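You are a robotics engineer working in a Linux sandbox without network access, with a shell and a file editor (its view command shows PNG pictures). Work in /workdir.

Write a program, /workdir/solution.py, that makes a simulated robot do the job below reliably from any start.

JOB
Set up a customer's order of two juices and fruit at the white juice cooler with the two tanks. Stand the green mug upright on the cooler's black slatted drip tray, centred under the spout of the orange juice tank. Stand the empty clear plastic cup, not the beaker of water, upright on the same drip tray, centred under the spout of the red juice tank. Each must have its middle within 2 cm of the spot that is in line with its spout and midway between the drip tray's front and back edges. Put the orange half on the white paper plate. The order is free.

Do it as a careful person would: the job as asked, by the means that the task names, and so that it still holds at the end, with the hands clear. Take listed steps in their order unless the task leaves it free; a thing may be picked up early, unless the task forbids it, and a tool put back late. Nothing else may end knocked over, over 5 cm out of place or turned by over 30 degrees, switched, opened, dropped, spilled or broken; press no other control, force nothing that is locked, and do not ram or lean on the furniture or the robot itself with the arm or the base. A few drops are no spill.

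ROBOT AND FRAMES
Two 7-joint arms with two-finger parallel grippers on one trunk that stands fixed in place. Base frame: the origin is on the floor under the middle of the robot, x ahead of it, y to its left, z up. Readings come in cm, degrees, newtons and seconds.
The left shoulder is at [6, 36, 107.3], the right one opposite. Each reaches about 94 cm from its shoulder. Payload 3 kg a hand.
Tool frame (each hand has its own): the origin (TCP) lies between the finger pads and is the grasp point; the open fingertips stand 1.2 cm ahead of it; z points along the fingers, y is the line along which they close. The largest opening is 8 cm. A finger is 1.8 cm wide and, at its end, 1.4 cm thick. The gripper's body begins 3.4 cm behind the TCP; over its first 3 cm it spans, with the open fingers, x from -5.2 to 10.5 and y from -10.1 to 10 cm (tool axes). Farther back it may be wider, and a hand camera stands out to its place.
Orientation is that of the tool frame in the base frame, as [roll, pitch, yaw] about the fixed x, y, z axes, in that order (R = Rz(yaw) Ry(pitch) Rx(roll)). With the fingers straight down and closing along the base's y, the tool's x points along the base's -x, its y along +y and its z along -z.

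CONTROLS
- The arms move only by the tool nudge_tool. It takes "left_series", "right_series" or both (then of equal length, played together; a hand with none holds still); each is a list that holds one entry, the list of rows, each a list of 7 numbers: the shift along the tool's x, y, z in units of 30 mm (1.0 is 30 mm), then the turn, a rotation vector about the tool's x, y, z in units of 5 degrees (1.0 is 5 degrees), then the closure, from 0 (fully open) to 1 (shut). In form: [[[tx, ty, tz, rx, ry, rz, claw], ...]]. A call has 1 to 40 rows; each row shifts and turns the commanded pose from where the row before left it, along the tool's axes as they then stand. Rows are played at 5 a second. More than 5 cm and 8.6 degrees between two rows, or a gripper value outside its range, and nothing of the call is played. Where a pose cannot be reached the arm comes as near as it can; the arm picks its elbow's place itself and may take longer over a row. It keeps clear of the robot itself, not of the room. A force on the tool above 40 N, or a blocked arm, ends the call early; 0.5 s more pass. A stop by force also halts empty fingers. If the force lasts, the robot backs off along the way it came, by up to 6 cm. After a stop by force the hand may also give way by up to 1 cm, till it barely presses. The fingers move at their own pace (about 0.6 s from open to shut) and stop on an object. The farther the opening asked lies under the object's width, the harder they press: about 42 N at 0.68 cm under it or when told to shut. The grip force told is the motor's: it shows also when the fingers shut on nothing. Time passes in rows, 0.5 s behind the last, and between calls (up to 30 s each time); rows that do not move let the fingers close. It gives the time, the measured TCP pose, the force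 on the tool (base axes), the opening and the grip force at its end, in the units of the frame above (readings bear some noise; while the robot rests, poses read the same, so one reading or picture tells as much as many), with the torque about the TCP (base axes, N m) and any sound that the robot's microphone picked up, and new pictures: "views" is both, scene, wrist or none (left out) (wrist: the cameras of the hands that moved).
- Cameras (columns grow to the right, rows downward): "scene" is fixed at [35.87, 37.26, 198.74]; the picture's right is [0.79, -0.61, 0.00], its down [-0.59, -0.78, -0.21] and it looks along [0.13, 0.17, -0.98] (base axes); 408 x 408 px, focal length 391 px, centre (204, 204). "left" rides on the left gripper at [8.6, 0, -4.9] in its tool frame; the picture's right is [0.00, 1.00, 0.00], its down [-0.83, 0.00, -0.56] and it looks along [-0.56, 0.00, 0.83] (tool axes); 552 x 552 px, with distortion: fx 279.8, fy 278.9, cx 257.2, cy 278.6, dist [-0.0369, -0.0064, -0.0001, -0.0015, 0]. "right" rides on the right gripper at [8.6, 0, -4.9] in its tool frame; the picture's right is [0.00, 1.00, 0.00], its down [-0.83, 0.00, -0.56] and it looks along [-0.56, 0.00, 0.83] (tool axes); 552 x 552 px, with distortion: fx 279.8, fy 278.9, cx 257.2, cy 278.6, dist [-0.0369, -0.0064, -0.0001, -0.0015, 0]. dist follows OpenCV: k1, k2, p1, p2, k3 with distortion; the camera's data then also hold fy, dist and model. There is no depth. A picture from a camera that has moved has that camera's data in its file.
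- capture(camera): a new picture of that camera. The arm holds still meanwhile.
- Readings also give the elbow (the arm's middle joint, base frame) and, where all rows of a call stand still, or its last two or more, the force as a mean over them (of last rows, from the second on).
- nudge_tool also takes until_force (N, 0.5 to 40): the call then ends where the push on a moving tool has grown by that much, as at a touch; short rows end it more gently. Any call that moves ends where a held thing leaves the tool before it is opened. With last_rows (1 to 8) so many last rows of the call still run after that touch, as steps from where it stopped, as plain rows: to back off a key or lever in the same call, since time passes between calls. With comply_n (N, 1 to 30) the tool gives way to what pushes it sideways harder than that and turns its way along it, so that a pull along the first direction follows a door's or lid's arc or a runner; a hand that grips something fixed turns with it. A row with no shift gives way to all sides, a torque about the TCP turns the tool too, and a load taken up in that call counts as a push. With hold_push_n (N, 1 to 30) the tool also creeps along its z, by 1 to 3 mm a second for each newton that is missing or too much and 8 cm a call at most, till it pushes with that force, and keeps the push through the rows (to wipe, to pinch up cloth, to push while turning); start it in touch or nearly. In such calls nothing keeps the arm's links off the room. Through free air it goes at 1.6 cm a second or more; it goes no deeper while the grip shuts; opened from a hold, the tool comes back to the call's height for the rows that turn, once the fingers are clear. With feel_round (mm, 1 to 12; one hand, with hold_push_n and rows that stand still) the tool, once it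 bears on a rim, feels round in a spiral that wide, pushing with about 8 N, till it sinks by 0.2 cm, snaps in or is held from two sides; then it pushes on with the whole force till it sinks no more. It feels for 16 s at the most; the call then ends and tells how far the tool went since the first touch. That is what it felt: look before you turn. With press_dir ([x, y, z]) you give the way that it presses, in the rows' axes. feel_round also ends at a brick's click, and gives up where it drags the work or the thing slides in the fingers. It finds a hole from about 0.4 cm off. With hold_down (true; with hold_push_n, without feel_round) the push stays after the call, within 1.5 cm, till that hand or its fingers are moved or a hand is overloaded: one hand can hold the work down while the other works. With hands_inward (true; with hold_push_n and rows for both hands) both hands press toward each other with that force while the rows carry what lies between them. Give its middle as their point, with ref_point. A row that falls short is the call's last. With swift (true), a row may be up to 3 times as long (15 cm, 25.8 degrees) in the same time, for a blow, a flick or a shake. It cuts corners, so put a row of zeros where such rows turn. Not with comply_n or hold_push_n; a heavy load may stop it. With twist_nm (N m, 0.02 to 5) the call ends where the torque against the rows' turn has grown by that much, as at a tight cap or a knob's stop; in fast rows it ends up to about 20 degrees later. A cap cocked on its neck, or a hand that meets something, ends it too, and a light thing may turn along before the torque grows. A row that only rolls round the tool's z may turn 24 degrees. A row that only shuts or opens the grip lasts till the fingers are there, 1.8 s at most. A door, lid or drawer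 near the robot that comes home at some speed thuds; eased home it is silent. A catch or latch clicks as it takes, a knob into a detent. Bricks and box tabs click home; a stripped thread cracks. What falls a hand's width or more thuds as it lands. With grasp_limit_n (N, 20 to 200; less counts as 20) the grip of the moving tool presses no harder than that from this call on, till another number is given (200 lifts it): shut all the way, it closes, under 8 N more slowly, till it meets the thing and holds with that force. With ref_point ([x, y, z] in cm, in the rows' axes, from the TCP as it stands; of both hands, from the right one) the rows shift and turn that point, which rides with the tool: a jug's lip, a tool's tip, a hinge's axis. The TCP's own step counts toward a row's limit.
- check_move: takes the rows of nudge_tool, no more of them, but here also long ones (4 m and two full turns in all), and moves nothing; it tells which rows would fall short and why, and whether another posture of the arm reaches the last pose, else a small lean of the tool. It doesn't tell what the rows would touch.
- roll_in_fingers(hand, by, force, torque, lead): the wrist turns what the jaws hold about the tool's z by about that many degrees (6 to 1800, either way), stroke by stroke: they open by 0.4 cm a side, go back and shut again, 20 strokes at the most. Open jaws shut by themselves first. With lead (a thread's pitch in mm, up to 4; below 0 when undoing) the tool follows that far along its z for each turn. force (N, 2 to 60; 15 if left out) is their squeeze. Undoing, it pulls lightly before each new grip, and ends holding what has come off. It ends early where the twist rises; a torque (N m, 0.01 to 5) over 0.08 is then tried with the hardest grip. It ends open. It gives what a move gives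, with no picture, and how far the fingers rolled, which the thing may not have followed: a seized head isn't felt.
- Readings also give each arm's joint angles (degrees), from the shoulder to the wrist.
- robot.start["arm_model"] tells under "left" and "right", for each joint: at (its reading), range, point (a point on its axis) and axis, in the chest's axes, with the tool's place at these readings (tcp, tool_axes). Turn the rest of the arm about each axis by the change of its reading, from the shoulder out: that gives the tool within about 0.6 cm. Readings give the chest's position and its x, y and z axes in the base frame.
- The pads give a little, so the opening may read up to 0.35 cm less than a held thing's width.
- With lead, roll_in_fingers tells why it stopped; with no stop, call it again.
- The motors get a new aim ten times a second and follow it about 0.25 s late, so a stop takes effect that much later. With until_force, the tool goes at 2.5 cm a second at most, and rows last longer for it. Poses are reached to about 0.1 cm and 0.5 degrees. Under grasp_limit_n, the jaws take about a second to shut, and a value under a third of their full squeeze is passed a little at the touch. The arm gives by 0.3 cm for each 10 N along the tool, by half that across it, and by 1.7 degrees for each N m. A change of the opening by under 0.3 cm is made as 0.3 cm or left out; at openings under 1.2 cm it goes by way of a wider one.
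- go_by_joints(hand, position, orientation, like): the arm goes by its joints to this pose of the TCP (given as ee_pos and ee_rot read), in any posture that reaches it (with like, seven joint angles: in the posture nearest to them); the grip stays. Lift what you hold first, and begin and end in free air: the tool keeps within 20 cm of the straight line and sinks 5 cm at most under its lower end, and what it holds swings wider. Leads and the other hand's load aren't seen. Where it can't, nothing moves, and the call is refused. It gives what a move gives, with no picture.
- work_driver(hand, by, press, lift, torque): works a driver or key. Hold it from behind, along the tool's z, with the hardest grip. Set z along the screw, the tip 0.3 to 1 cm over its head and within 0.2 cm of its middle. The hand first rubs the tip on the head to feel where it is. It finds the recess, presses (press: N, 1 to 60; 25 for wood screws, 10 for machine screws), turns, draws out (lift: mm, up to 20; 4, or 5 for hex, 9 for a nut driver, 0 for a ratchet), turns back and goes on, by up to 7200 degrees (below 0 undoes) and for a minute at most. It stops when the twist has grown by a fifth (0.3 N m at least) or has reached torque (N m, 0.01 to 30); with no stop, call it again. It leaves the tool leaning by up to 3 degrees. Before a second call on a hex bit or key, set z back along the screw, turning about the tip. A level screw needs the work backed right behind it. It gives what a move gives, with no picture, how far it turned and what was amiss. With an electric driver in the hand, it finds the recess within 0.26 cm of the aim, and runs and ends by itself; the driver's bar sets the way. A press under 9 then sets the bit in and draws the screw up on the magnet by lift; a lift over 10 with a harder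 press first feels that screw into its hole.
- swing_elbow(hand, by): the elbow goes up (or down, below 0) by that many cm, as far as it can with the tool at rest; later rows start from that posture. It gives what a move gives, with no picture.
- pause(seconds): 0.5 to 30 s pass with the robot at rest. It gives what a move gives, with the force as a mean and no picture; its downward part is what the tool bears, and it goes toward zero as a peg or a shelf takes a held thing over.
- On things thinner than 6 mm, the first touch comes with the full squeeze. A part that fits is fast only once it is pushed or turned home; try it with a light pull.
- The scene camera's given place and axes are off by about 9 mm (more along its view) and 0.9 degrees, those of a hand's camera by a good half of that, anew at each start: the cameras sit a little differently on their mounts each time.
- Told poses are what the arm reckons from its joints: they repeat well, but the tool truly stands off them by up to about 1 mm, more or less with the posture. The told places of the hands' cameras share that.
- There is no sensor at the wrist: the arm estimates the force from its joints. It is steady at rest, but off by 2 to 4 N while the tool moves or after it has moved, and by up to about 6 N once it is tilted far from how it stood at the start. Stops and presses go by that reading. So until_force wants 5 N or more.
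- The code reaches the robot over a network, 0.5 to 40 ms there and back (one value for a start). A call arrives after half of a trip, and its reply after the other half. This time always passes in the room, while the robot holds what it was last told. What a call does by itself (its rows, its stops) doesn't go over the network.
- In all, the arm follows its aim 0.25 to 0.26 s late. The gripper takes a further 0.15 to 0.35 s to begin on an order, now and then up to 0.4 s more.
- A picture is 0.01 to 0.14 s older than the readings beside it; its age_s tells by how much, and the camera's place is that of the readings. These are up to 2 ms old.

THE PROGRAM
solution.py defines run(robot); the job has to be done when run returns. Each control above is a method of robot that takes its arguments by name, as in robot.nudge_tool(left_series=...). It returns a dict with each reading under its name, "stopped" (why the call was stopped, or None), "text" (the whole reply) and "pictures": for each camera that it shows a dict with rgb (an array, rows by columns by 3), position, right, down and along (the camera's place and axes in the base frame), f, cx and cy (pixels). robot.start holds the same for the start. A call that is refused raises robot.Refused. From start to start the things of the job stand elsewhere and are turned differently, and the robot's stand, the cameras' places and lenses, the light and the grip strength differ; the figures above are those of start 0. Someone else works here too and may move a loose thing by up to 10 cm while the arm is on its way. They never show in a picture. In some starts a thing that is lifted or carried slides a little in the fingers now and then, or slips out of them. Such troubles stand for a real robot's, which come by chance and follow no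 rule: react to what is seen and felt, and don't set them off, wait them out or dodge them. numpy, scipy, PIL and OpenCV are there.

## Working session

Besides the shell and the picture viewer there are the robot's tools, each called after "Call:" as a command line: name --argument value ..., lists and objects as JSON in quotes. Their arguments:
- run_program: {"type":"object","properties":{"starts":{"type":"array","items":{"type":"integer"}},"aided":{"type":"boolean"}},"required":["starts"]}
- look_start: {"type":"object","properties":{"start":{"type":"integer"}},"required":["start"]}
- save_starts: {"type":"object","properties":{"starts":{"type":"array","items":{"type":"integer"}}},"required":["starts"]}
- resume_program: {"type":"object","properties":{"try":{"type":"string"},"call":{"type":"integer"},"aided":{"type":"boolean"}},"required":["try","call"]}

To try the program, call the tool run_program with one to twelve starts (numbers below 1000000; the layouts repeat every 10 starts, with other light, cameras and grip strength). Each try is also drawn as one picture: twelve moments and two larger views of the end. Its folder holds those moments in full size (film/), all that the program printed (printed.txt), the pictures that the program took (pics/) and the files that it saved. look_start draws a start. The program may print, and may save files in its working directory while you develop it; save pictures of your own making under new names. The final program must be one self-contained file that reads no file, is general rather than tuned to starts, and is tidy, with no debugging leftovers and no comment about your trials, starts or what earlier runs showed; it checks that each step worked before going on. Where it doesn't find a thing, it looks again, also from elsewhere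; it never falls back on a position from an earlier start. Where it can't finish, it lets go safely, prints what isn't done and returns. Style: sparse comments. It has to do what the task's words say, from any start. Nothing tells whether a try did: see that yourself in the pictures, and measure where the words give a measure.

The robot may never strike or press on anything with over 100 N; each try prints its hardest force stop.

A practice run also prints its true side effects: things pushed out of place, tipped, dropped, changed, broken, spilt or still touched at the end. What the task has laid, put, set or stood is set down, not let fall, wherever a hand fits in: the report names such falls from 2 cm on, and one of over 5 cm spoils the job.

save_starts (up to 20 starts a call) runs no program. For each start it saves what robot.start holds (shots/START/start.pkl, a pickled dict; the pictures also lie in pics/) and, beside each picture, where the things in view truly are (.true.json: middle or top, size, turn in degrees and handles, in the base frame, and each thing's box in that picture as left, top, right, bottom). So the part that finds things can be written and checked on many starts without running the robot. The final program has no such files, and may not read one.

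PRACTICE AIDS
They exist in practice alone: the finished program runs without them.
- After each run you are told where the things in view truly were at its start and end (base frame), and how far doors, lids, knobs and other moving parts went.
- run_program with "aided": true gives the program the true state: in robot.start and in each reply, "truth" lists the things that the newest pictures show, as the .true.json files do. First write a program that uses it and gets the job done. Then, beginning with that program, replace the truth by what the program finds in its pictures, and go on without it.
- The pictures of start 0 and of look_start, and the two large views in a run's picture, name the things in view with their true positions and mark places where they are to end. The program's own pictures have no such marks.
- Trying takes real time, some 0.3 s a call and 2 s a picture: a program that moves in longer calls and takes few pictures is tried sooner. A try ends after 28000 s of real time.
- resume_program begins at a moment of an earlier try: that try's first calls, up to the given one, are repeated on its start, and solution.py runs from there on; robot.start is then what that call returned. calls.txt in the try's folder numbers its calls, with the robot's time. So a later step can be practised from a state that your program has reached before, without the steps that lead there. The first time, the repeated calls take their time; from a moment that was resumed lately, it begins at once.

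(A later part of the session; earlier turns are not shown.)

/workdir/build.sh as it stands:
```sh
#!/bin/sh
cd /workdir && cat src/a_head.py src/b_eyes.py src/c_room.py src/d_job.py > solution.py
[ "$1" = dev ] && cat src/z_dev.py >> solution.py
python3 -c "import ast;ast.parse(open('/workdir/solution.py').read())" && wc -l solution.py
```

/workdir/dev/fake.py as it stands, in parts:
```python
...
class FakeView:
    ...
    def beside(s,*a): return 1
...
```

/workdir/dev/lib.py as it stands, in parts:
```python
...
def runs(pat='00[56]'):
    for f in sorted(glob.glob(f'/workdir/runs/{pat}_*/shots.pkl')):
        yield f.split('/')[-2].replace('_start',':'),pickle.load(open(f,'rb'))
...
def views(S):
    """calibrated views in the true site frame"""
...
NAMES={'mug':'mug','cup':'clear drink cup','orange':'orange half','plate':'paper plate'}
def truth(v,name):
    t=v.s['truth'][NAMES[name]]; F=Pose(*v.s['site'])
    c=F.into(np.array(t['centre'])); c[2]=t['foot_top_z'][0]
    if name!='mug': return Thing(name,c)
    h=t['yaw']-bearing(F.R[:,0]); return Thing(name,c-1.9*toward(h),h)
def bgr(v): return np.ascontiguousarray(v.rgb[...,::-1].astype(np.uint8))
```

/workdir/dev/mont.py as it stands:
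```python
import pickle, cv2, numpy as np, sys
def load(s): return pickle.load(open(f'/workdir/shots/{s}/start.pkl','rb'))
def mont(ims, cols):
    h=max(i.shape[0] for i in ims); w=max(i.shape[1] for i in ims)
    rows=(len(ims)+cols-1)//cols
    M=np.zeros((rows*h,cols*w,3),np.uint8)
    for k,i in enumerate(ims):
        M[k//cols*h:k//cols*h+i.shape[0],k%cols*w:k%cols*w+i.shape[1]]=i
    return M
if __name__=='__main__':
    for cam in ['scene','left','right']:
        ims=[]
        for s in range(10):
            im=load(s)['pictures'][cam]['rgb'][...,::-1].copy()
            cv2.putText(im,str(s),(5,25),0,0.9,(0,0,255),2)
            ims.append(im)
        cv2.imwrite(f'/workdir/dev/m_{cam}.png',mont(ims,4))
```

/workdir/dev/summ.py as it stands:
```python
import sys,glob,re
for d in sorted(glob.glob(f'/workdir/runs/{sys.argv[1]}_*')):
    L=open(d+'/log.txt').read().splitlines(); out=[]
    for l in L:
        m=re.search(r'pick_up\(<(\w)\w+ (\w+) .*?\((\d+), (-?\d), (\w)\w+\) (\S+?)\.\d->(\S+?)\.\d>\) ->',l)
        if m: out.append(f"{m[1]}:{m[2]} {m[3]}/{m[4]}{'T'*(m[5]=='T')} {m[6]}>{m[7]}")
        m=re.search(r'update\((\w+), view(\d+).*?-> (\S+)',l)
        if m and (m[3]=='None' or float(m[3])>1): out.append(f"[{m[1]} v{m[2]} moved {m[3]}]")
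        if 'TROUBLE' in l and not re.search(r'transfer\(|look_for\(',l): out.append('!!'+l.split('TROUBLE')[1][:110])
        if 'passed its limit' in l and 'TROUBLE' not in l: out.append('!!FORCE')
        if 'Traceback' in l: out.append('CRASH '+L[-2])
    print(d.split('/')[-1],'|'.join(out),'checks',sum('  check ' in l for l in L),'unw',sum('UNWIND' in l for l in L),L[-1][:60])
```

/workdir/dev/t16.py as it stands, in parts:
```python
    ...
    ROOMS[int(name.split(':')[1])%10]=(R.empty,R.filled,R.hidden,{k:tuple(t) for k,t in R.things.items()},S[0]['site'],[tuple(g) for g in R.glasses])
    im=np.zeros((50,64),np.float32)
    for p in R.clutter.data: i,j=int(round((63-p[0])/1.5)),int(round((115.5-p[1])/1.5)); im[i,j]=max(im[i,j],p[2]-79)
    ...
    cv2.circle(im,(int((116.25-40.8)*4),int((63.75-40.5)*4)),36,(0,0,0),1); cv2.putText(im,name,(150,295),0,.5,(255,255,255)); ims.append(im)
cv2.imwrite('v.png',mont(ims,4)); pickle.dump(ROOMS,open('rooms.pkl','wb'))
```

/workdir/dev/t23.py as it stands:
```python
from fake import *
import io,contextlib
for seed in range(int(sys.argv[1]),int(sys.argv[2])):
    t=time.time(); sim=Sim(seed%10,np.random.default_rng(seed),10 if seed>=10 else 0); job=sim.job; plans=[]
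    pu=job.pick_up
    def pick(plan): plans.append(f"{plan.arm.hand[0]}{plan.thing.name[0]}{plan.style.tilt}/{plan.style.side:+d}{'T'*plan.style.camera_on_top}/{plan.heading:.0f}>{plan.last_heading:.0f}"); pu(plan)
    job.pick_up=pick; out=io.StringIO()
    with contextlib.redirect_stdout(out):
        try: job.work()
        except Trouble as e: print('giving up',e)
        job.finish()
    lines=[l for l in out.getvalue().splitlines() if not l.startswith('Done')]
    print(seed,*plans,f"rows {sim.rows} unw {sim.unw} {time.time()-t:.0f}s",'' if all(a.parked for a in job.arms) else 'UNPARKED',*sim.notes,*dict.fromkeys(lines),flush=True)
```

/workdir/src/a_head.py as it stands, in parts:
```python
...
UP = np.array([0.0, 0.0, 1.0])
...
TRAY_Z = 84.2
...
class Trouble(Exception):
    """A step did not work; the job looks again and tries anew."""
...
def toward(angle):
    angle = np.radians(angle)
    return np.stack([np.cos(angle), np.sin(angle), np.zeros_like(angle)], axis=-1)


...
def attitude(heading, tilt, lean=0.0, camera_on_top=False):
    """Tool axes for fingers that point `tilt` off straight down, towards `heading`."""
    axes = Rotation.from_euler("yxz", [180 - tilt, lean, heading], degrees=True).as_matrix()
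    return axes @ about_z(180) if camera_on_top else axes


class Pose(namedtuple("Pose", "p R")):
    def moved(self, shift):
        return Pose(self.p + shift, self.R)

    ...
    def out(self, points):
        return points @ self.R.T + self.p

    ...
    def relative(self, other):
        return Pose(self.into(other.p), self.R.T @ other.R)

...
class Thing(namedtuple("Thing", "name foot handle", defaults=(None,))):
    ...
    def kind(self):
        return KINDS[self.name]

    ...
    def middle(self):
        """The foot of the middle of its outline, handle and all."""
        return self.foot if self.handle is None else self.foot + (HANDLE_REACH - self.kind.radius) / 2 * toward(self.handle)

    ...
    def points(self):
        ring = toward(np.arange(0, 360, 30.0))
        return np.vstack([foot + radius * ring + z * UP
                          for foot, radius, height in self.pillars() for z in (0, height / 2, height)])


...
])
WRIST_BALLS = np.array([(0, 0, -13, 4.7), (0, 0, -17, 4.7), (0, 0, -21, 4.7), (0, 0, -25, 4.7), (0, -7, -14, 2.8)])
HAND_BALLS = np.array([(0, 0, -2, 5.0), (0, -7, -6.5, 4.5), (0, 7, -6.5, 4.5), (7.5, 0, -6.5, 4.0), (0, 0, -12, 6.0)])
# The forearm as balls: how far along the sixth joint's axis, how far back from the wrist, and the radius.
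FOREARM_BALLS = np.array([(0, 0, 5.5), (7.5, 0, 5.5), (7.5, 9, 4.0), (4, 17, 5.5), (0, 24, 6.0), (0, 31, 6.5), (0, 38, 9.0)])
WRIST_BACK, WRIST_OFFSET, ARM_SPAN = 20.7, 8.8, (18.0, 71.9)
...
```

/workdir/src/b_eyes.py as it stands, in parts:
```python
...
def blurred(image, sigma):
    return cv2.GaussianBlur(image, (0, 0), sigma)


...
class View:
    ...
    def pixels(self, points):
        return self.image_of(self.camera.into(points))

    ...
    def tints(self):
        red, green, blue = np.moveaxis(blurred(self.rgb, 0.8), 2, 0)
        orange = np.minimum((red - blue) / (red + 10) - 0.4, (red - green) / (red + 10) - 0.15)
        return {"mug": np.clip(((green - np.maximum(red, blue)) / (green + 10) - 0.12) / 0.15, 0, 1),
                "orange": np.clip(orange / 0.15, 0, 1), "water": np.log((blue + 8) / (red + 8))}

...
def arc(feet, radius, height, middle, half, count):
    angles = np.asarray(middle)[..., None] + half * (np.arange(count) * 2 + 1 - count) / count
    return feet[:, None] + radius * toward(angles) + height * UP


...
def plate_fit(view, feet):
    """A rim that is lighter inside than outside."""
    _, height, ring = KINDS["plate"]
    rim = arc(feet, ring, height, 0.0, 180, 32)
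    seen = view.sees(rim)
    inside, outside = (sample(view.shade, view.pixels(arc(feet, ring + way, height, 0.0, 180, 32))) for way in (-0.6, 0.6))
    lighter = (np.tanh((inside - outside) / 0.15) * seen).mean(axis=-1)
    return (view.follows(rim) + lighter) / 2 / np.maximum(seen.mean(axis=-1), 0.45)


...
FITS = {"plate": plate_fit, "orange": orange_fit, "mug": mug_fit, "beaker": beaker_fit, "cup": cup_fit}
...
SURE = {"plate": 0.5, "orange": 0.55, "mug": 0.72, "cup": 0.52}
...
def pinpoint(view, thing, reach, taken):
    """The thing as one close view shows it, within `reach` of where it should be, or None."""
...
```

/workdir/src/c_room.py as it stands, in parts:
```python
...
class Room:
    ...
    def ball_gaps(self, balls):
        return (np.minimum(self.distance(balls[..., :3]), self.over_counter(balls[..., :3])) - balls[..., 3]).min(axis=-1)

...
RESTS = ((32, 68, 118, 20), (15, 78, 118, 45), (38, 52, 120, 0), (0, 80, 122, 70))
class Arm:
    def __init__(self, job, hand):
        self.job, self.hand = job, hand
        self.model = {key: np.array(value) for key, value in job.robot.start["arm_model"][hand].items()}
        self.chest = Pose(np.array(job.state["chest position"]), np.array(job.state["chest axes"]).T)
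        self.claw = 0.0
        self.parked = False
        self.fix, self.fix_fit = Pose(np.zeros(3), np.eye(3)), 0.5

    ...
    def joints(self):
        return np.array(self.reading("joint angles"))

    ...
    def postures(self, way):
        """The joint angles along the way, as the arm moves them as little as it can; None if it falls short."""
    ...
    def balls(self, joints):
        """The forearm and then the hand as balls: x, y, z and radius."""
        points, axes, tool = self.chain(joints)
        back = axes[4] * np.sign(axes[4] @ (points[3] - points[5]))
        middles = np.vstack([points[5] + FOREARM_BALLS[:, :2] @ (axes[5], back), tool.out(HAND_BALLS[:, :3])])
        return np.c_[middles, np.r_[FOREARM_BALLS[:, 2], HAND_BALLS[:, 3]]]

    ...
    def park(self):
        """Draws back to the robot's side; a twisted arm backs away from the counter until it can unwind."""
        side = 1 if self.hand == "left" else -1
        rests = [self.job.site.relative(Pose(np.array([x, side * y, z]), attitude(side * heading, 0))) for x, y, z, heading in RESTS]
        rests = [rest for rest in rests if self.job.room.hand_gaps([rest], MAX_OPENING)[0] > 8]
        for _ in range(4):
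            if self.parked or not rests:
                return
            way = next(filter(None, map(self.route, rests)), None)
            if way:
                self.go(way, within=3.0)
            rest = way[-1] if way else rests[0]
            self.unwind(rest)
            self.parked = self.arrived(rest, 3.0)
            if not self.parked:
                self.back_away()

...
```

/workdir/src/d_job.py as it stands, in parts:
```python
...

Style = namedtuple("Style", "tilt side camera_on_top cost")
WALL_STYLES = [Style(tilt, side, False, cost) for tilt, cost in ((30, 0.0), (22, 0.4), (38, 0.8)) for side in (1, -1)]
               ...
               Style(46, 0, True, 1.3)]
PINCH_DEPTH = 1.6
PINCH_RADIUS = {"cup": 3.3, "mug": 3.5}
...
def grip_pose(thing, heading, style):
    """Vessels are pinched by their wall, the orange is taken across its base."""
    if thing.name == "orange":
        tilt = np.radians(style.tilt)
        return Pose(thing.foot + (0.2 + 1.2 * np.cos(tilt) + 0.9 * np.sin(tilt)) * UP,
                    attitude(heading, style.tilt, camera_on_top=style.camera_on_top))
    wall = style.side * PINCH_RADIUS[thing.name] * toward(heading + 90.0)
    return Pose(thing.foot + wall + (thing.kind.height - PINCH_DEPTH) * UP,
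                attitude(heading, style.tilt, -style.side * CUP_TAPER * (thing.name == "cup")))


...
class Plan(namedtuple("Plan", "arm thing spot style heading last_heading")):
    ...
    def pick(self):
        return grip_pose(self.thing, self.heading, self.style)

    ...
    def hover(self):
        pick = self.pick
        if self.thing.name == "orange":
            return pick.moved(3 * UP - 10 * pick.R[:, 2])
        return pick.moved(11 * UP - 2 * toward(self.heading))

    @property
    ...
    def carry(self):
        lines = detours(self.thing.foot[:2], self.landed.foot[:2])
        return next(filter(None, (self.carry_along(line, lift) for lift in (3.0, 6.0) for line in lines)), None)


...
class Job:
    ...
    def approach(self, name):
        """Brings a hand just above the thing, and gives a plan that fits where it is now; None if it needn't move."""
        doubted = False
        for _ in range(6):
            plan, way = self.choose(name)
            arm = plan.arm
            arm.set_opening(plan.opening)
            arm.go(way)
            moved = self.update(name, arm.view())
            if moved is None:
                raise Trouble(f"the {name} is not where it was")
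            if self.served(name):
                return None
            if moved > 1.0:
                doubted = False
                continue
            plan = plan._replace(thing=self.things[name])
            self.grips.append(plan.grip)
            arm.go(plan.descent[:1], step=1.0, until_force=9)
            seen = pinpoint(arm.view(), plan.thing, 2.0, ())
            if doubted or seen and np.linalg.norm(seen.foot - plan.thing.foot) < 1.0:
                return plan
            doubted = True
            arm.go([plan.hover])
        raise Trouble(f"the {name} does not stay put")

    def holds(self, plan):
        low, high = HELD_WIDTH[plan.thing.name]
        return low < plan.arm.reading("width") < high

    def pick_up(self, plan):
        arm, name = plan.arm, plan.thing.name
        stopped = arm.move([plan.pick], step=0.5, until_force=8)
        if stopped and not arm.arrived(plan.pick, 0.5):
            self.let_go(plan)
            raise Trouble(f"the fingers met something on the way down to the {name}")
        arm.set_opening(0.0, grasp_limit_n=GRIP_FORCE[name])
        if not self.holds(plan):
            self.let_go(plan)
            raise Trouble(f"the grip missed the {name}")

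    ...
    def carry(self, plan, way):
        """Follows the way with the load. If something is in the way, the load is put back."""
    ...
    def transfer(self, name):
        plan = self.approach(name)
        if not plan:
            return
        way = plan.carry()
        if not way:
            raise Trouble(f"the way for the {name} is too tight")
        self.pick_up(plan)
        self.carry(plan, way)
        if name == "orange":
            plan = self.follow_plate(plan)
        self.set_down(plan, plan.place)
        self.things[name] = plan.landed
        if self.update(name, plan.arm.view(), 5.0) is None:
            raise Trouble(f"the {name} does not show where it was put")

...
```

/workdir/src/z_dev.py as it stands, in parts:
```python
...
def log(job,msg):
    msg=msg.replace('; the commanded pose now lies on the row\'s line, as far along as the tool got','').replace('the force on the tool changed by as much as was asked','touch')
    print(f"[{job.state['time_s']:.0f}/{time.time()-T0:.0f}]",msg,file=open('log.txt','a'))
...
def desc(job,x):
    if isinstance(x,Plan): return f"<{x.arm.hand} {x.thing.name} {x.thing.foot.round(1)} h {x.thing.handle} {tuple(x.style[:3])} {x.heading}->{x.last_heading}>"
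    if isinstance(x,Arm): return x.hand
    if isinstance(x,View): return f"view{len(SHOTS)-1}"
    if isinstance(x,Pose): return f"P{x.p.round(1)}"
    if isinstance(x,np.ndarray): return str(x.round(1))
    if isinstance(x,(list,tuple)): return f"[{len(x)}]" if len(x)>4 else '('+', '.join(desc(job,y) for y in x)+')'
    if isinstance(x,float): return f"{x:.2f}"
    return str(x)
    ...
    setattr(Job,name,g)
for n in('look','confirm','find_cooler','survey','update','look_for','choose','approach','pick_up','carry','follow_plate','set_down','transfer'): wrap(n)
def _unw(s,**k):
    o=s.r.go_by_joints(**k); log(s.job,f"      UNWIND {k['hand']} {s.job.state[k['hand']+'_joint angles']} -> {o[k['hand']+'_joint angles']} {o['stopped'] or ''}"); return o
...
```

View /workdir/dev/v.png

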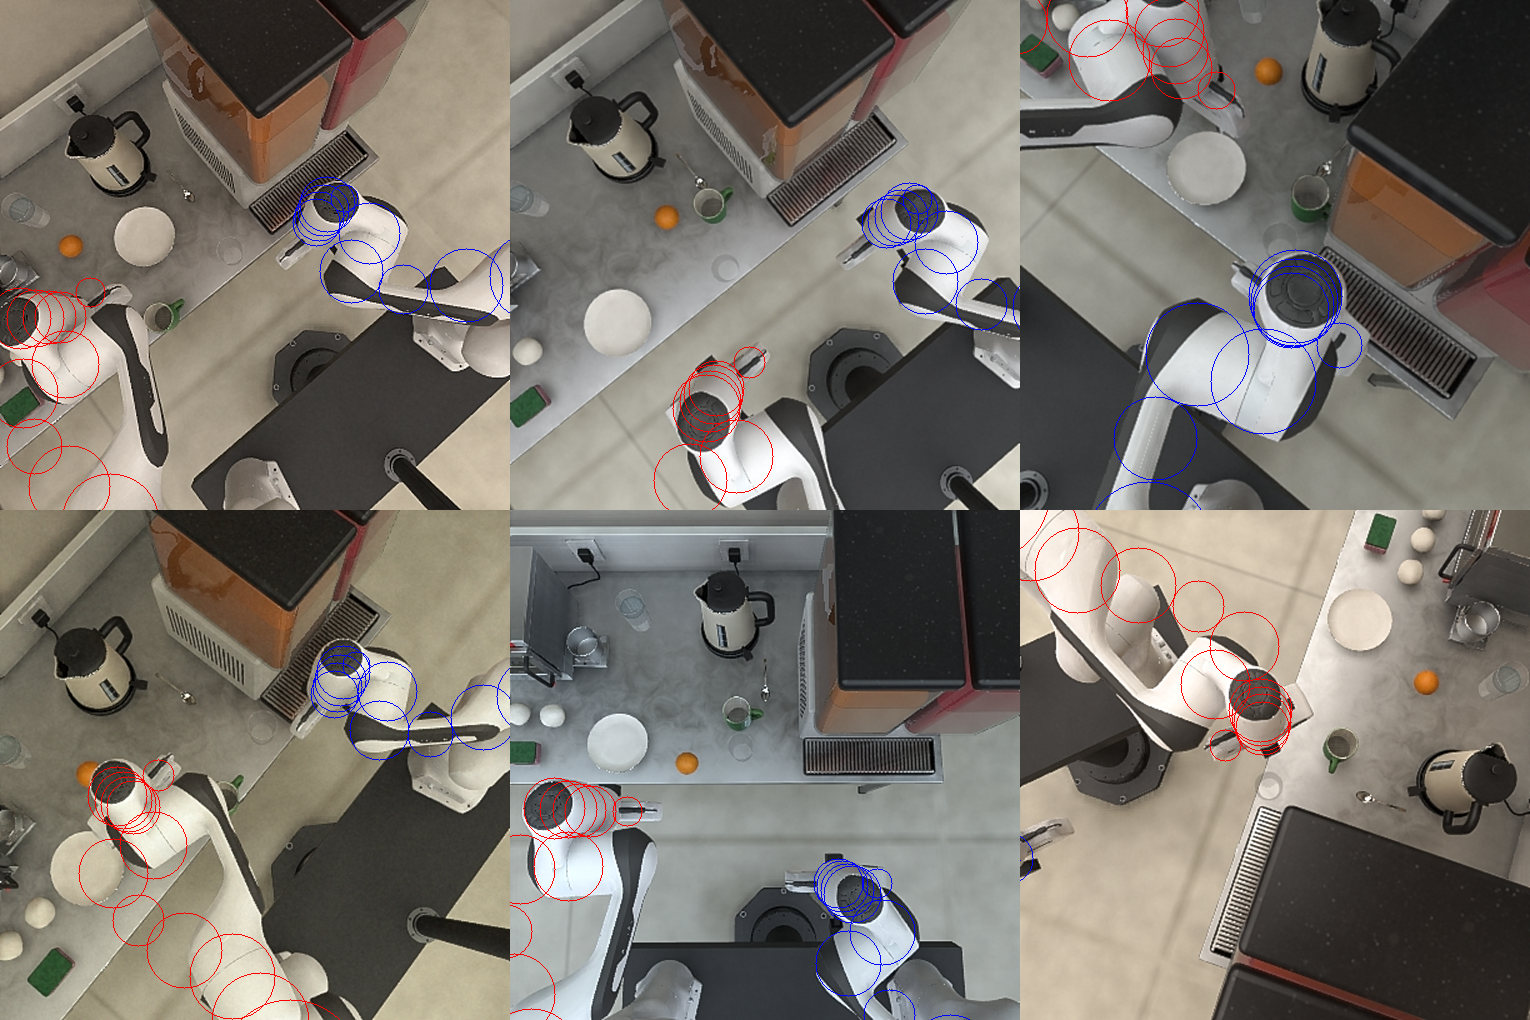

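```bash
cd /workdir && python3 - <<'EOF'
p='src/a_head.py'; s=open(p).read()
s=s.replace("(0, 0, 5.5), (7.5, 0, 5.5), (7.5, 9, 4.0), (4, 17, 5.5)","(0, 0, 6.0), (7.5, 0, 6.0), (7.5, 9, 4.0), (4, 17, 5.5)")
s=s.replace("(0, -7, -14, 2.8)])","(0, -7, -14, 2.5), (0, 7, -14, 2.5)])")
s=s.replace("how far along the sixth joint's axis,","how far inward along the sixth joint's axis,")
open(p,'w').write(s)
p='src/c_room.py'; s=open(p).read()
s=s.replace("FOREARM_BALLS[:, :2] @ (axes[5], back)","FOREARM_BALLS[:, :2] @ (-self.side * axes[5], back)")
s=s.replace("        self.job, self.hand = job, hand\n","        self.job, self.hand = job, hand\n        self.side = 1 if hand == \"left\" else -1\n")
s=s.replace('''        side = 1 if self.hand == "left" else -1
        rests = [self.job.site.relative(Pose(np.array([x, side * y, z]), attitude(side * heading, 0))) for x, y, z, heading in RESTS]
''','''        rests = [self.job.site.relative(Pose(np.array([x, self.side * y, z]), attitude(self.side * heading, 0)))
                 for x, y, z, heading in RESTS]
''')
open(p,'w').write(s)
EOF
cd dev && cat > t29.py <<'EOF'
from lib import *
import collections
pat=sys.argv[1]; ims=[]; T=collections.defaultdict(list)
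for name,S in runs(pat):
    V=views(S)
    for i,v in enumerate(V):
        tag=v.tag.split()
        if v.cam=='scene' or tag[0] not in('approach','follow_plate','transfer'): continue
        n='plate' if tag[0]=='follow_plate' else tag[1]
        if NAMES[n] not in v.s['truth']: continue
        t=truth(v,n); low=v.hand.p[2]-t.foot[2]<{'cup':14,'mug':14,'orange':7,'plate':99}[n]
        if n=='plate': v.free*=v.beside(truth(v,'orange').points(),4)
        keep=SURE[n]; SURE[n]=0.1; s=pinpoint(v,t,2.0,()); SURE[n]=keep
        f=FITS[n](v,s.foot[None])[0] if s else 0; e=np.linalg.norm((s.foot-t.foot)[:2]) if s else 9
        T[tag[0],n,'low' if low else 'hover'].append(f"{f:.2f}/{e:.1f}")
        if f<keep+.02 or e>.9:
            im=bgr(v)
            for p in v.pixels(arc(t.foot[None],t.kind.ring,t.kind.height*(n!='orange'),0.,180,24))[0]: cv2.circle(im,tuple(p.astype(int)),2,(0,0,255),-1)
            im=cv2.resize(im[::-1,::-1],(380,380),interpolation=cv2.INTER_AREA); cv2.putText(im,f"{name} {i} {n} {f:.2f} {e:.1f}",(5,18),0,.6,(0,0,255),2); ims.append(im)
for k in sorted(T): print(*k,*T[k])
cv2.imwrite('v.png',mont(ims[:12],4))
EOF
python3 t29.py 009
```

```text
Traceback (most recent call last):
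  File "/workdir/dev/t29.py", line 13, in <module>
    keep=SURE[n]; SURE[n]=0.1; s=pinpoint(v,t,2.0,()); SURE[n]=keep
                                 ~~~~~~~~^^^^^^^^^^^^
  File "b_eyes", line 328, in pinpoint
IndexError: index 0 is out of bounds for axis 0 with size 0
```

View /workdir/dev/v.png

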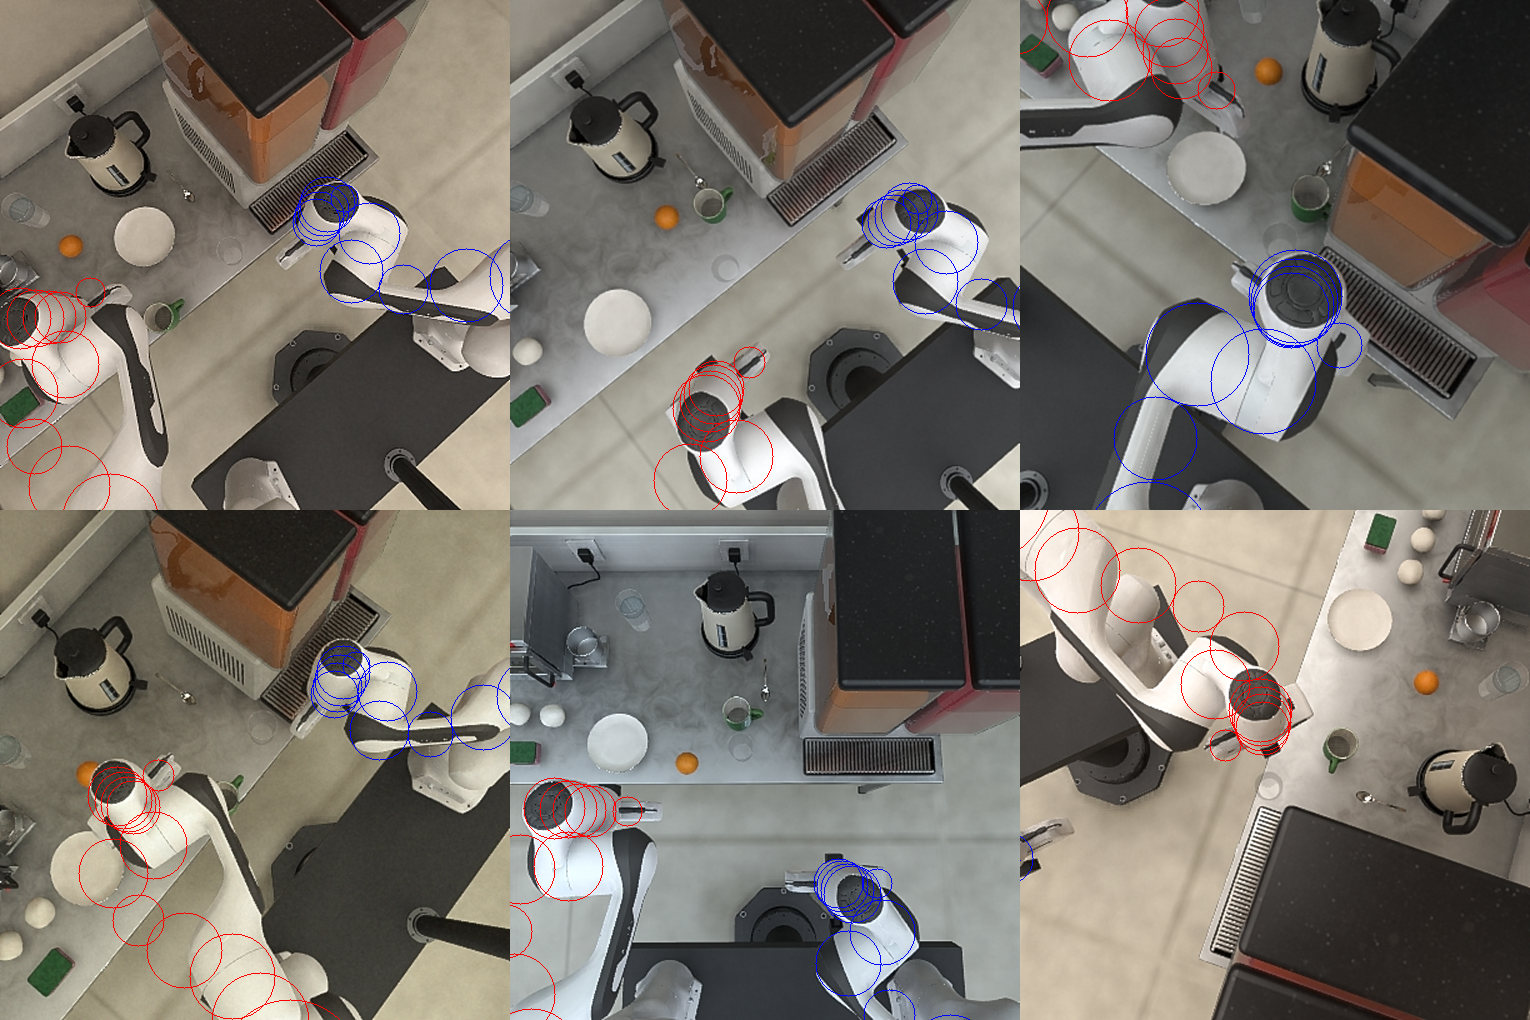

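```bash
cd /workdir/dev && sed -i 's/SURE\[n\]=0.1;/SURE[n]=0.2;/' t29.py && python3 t29.py 009
```

```text
approach cup hover 0.77/0.5 0.84/0.3 0.86/0.3 0.88/0.4 0.90/0.4 0.89/0.4 0.85/0.2 0.82/0.4 0.68/0.3 0.73/0.5 0.78/0.3 0.81/0.4 0.77/0.4 0.79/0.3 0.69/0.2 0.72/0.4 0.86/0.5
approach cup low 0.59/0.0 0.74/0.5 0.66/0.5 0.78/0.4 0.85/0.3 0.87/0.3 0.71/0.4 0.53/0.5 0.58/0.5 0.74/0.2 0.60/0.3 0.56/0.4 0.71/0.4 0.48/0.1 0.55/0.2 0.70/0.4
approach mug hover 0.96/0.3 0.96/0.4 0.98/0.2 0.98/0.1 0.96/0.2 0.98/0.2 0.97/0.3 0.97/0.3 0.73/0.4 0.96/0.4 0.98/0.4 0.95/0.4
approach mug low 0.90/0.4 0.90/0.4 0.92/0.3 0.95/0.2 0.79/0.4 0.94/0.4 0.95/0.4 0.93/0.4 0.85/0.5 0.93/0.3 0.93/0.4
approach orange hover 1.00/0.1 1.00/0.2 0.98/0.3 1.00/0.2 1.00/0.6 1.00/0.3 1.00/0.3 1.00/0.3 1.00/0.1 1.00/0.0 1.00/0.2 1.00/0.1 1.00/0.2 1.00/0.3
approach orange low 1.00/0.1 1.00/0.1 1.00/0.2 0.89/0.2 1.00/0.3 1.00/0.6 0.98/0.2 0.98/0.1 0.99/0.1 1.00/0.1 0.99/0.1 1.00/0.1 1.00/0.3
follow_plate plate low 0.80/0.3 0.77/0.3 0.43/0.3 0.74/1.0 0.84/0.3 0.74/0.2 0.79/0.2 0.46/0.4 0.62/0.5
transfer cup low 0.83/0.2 0.90/0.5 0.96/0.3 0.97/0.5 1.02/0.2 0.87/0.2 0.90/0.5 0.85/0.2 0.92/0.5
transfer mug hover 0.94/0.3
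transfer mug low 0.91/0.4 0.91/0.3 0.94/0.3 0.94/0.2 0.86/0.3 0.94/0.3 0.95/0.4 0.84/0.4 0.91/0.4 0.89/0.3
transfer orange low 0.95/0.2 0.87/0.2 0.97/0.3 0.79/0.0 0.80/0.2 0.83/0.3 0.82/0.3 0.95/0.2 0.96/0.1
```

View /workdir/dev/v.png

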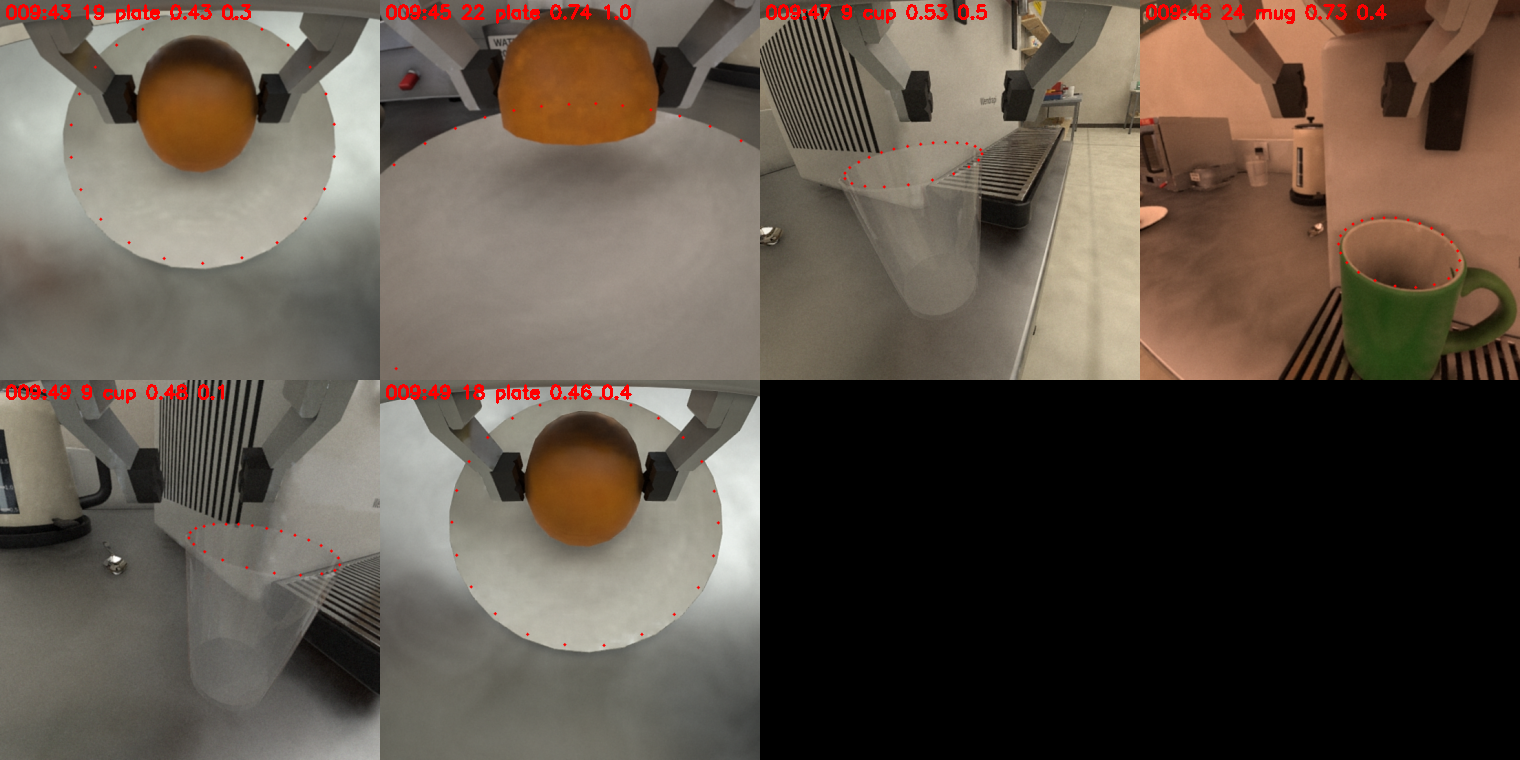

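```bash
cd /workdir && python3 - <<'EOF'
p='src/b_eyes.py'; s=open(p).read()
s=s.replace('''        red, green, blue = np.moveaxis(blurred(self.rgb, 0.8), 2, 0)
''','''        cast = np.median((self.rgb + 8) / np.exp(self.shade)[..., None], axis=(0, 1))
        red, green, blue = np.moveaxis(blurred(self.rgb, 0.8) / cast, 2, 0)
''')
s=s.replace('''"""A rim that is lighter inside than outside."""''','''"""A rim that is lighter inside than outside, but for where the steel glares."""''')
s=s.replace('''    lighter = (np.tanh((inside - outside) / 0.15) * seen).mean(axis=-1)
''','''    lighter = np.tanh((inside - outside) / 0.15)
    lighter = (np.maximum(lighter, -0.4 * lighter) * seen).mean(axis=-1)
''')
open(p,'w').write(s)
p='src/d_job.py'; s=open(p).read()
s=s.replace(s[s.index('Style = namedtuple'):s.index('PINCH_DEPTH')],'''Style = namedtuple("Style", "tilt cost side camera_on_top short", defaults=(0, False, 0.0))
WALL_STYLES = [Style(tilt, cost, side) for tilt, cost in ((30, 0.0), (22, 0.4), (38, 0.8), (46, 2.5)) for side in (1, -1)]
DOME_STYLES = [Style(0, 0.0), Style(18, 0.3), *(Style(tilt, cost, camera_on_top=True, short=short) for tilt, cost, short in (
    (25, 0.6, 0.0), (38, 0.9, 0.0), (46, 1.3, 0.0), (46, 3.5, 0.7), (46, 6.0, 1.3), (46, 9.0, 1.9)))]
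''')
s=s.replace('''the orange is taken across its base."""''','''the orange is taken across its base, at full stretch short of its middle."""''')
s=s.replace("        return Pose(thing.foot + (0.2 + 1.2 * np.cos(tilt) + 0.9 * np.sin(tilt)) * UP,","        return Pose(thing.foot + (0.2 + 1.2 * np.cos(tilt) + 0.9 * np.sin(tilt)) * UP - style.short * toward(heading),")
s=s.replace('''        return pick.moved(11 * UP - 2 * toward(self.heading))
''','''        if self.thing.foot[2] > TRAY_Z - 1:
            return pick.moved(7.5 * UP - 6 * toward(self.heading))
        return pick.moved(11 * UP - 2 * toward(self.heading))
''')
s=s.replace('''            if moved > 1.0:
                doubted = False
                continue
            plan = plan._replace(thing=self.things[name])
''','''            plan = plan._replace(thing=self.things[name])
            if moved > 1.0 or not plan.carry():
                continue
''').replace("plan.thing.foot) < 1.0:\n                return plan","plan.thing.foot) < 1.3:\n                return plan")
s=s.replace('''        way = plan.carry()
        if not way:
            raise Trouble(f"the way for the {name} is too tight")
        self.pick_up(plan)
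        self.carry(plan, way)
''','''        way = plan.carry()
        self.pick_up(plan)
        self.carry(plan, way)
''')
s=s.replace('''        if not self.holds(plan):
            x, y, _''','''        if not self.holds(plan) or "left the tool" in (stopped or ""):
            x, y, _''')
s=s.replace("for lift in (3.0, 6.0)","for lift in (3.4, 6.0)")
open(p,'w').write(s)
p='src/z_dev.py'; s=open(p).read()
s=s.replace("{tuple(x.style[:3])}","{(x.style.tilt,x.style.side,x.style.camera_on_top)}{'s%.1f'%x.style.short if x.style.short else ''}")
s=s.replace("def _unw(","""_move=Arm.move
def move(arm,way,step=4.0,**k):
    P=arm.postures(way); r=_move(arm,way,step,**k); g=arm.job.room.ball_gaps(arm.balls(arm.joints)[:7])
    d=np.abs(P[-1]-arm.joints).max() if P else 99
    if (d>12 and not r) or g<1.5: log(arm.job,f"      POSTURE off {d:.0f} gap {g:.1f} q {arm.joints.round(0)} pred {P and P[-1].round(0)}")
    return r
Arm.move=move
def _unw(""")
open(p,'w').write(s)
p='dev/summ.py'; s=open(p).read()
s=s.replace(r"(\w)\w+\) (\S+?)",r"(\w)\w+\)(\S*) (\S+?)").replace("{m[6]}>{m[7]}","{m[6]} {m[7]}>{m[8]}")
s=s.replace("'|'.join(out),","'|'.join(o for i,o in enumerate(out) if not i or o!=out[i-1]),'posture',[l.split('off')[1].split(' q')[0] for l in L if 'POSTURE' in l][:6],")
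open(p,'w').write(s)
p='dev/fake.py'; s=open(p).read()
s=s.replace("<92.7:","<95.5:"); open(p,'w').write(s)
p='dev/t16.py'; s=open(p).read()
s=s[:s.index("    im=np.zeros((50,64)")]+"pickle.dump(ROOMS,open('rooms.pkl','wb'))\n"; open(p,'w').write(s)
EOF
cd dev; export OMP_NUM_THREADS=1; (python3 t23.py 0 70 > /tmp/a.txt 2>&1 &); python3 t29.py 009 | grep -E "plate|mug hover|orange low"; python3 t16.py; sleep 100; head -10 /tmp/a.txt; cat /tmp/a.txt | grep -E "Not done|UNPARK|SHORT|far unw|no view|no front|Error|again|over|Putting" | cut -c1-250; wc -l /tmp/a.txt
```

```text
approach mug hover 0.96/0.2 0.97/0.4 0.97/0.3 0.97/0.1 0.96/0.2 0.97/0.2 0.97/0.3 0.96/0.3 0.95/0.4 0.96/0.4 0.98/0.3 0.96/0.4
approach orange low 1.00/0.1 1.00/0.1 1.00/0.3 0.89/0.1 1.00/0.2 1.00/0.6 1.00/0.2 0.99/0.1 1.00/0.1 1.00/0.1 1.00/0.1 1.00/0.1 1.00/0.2
follow_plate plate low 0.89/0.3 0.87/0.2 0.73/0.3 0.74/1.0 0.92/0.4 0.84/0.4 0.89/0.2 0.76/0.4 0.84/0.4
transfer mug hover 0.94/0.3
transfer orange low 0.98/0.2 0.97/0.2 0.99/0.3 0.82/0.1 0.81/0.2 0.94/0.4 0.85/0.4 0.98/0.2 1.00/0.1
005:25 plate 0.4 orange 0.7 mug 0.4 cup 0.0 [45. 69.] [34. 82.] [ 1. 97.] -95.0 12.8s
006:30 plate 0.3 orange 0.1 mug 0.4 cup 0.2 [44. 69.] [31. 82.] [ 1. 97.] [38. 40.] -90.0 11.6s
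006:31 plate 0.1 orange 0.1 mug 0.2 cup 0.1 [44. 69.] [33. 82.] [ 1. 98.] -90.0 12.9s
006:32 plate 0.7 orange 0.2 mug 0.3 cup 0.3 [44. 69.] [34. 83.] [36. 40.] -90.0 10.3s
006:33 plate 0.3 orange 0.3 mug 0.6 cup 0.4 [33. 83.] [13. 93.] [44. 69.] [-1. 95.] -95.0 14.0s
006:34 plate 0.8 orange 0.6 mug 0.9 cup 0.7 [43. 69.] [ 1. 96.] [33. 82.] -90.0 12.4s
006:36 plate 0.3 orange 0.2 mug 0.2 cup 0.4 [44. 69.] [33. 82.] [ 1. 97.] -90.0 13.1s
006:37 plate 0.4 orange 0.5 mug 0.3 cup 0.4 [43. 69.] [31. 82.] [38. 41.] [ 1. 96.] -90.0 13.6s
006:38 plate 0.1 orange 0.1 mug 0.1 cup 0.2 [32. 83.] [43. 69.] [13. 93.] [-1. 94.] [ 14. 102.] -95.0 13.8s
006:39 plate 0.4 orange 0.3 mug 0.2 cup 0.3 [32. 83.] [44. 69.] [ 1. 98.] -90.0 12.3s
0 lc30/+1/0>15 lm30/+1/15>30 lo0/+0/8>0 rows 389 unw 1 5s 
1 rc30/+1/15>15 rm30/+1/30>30 lo25/+0T/8>0 rows 473 unw 4 6s 
2 lc30/+1/15>15 lm30/+1/15>30 lo18/+0/0>0 rows 389 unw 2 5s 
3 rc30/+1/15>15 lm30/+1/0>15 lo25/+0T/-8>-8 rows 495 unw 4 5s 
4 rc30/-1/-60>-15 lm38/-1/-75>-45 lo25/+0T/-30>-30 rows 481 unw 4 8s 
5 rc30/+1/15>15 lm30/+1/15>30 lo46/+0T/-30>-22 rows 473 unw 3 5s 
6 rc38/-1/-60>-30 lm30/+1/15>30 lo18/+0/0>0 rows 458 unw 3 6s 
7 rc38/+1/-30>30 lm30/+1/15>30 lo0/+0/22>22 rows 447 unw 2 12s 
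8 rc30/-1/0>-15 lm30/+1/15>15 lo0/+0/0>0 rows 439 unw 4 5s 
9 rc30/+1/-15>15 lm30/+1/30>30 lo25/+0T/30>0 rows 462 unw 5 5s 
37 /tmp/a.txt
```

```bash
cd /workdir/dev; pgrep -fa t23; wc -l /tmp/a.txt; grep -E "Not done|UNPARK|SHORT|far unw|no view|no front|Error|again|over|Putting" /tmp/a.txt | cut -c1-250; grep -E "^[0-9]*7 " /tmp/a.txt | cut -c1-160
```

```text
70 /tmp/a.txt
7 rc38/+1/-30>30 lm30/+1/15>30 lo0/+0/22>22 rows 447 unw 2 12s 
17 rc38/+1/-30>30 lm30/+1/15>30 lo0/+0/22>22 rows 451 unw 2 15s  moved orange [22. 60.]
27 rc38/-1/-30>-30 lm30/+1/15>30 lo0/+0/22>22 rows 462 unw 2 15s  moved cup [ 3. 29.]
37 rc38/+1/-60>0 lm30/+1/15>30 lo0/+0/22>22 rows 466 unw 2 22s  moved cup [ 6. 29.]
47 rc38/+1/-15>30 lm30/+1/15>30 lo0/+0/22>22 rows 465 unw 2 15s  moved cup [ 3. 24.]
57 rc38/-1/15>-15 lm30/+1/15>30 lo0/+0/22>22 rows 468 unw 2 25s  moved cup [-3. 33.]
67 rc38/+1/-30>30 lm30/+1/15>30 lo0/+0/22>22 rows 451 unw 2 11s  moved plate [13. 75.]
```

```bash
cd /workdir && ls && ls src dev runs | head -120 && cat build.sh && wc -l src/*
```

```text
build.sh
dev
pics
runs
shots
solution.py
src
src_v1
start0
dev:
base.py
cams.py
fake.py
film.py
fk.py
geo.py
lib.py
m_left.png
m_right.png
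m_scene.png
mont.py
padcal.py
rooms.pkl
showshots.py
summ.py
t1.py
t10.py
t11.py
t12.py
t13.py
t14.py
t15.py
t16.py
t17.py
t18.py
t19.py
t2.py
t20.py
t21.py
t22.py
t23.py
t24.py
t25.py
t26.py
t27.py
t28.py
t29.py
t3.py
t4.py
t5.py
t6.py
t7.py
t8.py
t9.py
tab.py
v.png
v1.png

runs:
002_start4
003_start5
004_start5
005_start25
006_start30
006_start31
006_start32
006_start33
006_start34
006_start36
006_start37
006_start38
006_start39
007_start41
008_start41
009_start40
009_start42
009_start43
009_start44
009_start45
009_start46
009_start47
009_start48
009_start49
009_start51

src:
a_head.py
b_eyes.py
c_room.py
d_job.py
z_aid.py
z_dev.py
#!/bin/sh
cd /workdir && cat src/a_head.py src/b_eyes.py src/c_room.py src/d_job.py > solution.py
[ "$1" = dev ] && cat src/z_dev.py >> solution.py
python3 -c "import ast;ast.parse(open('/workdir/solution.py').read())" && wc -l solution.py
  182 src/a_head.py
  366 src/b_eyes.py
  305 src/c_room.py
  446 src/d_job.py
   58 src/z_aid.py
   83 src/z_dev.py
 1440 total
```

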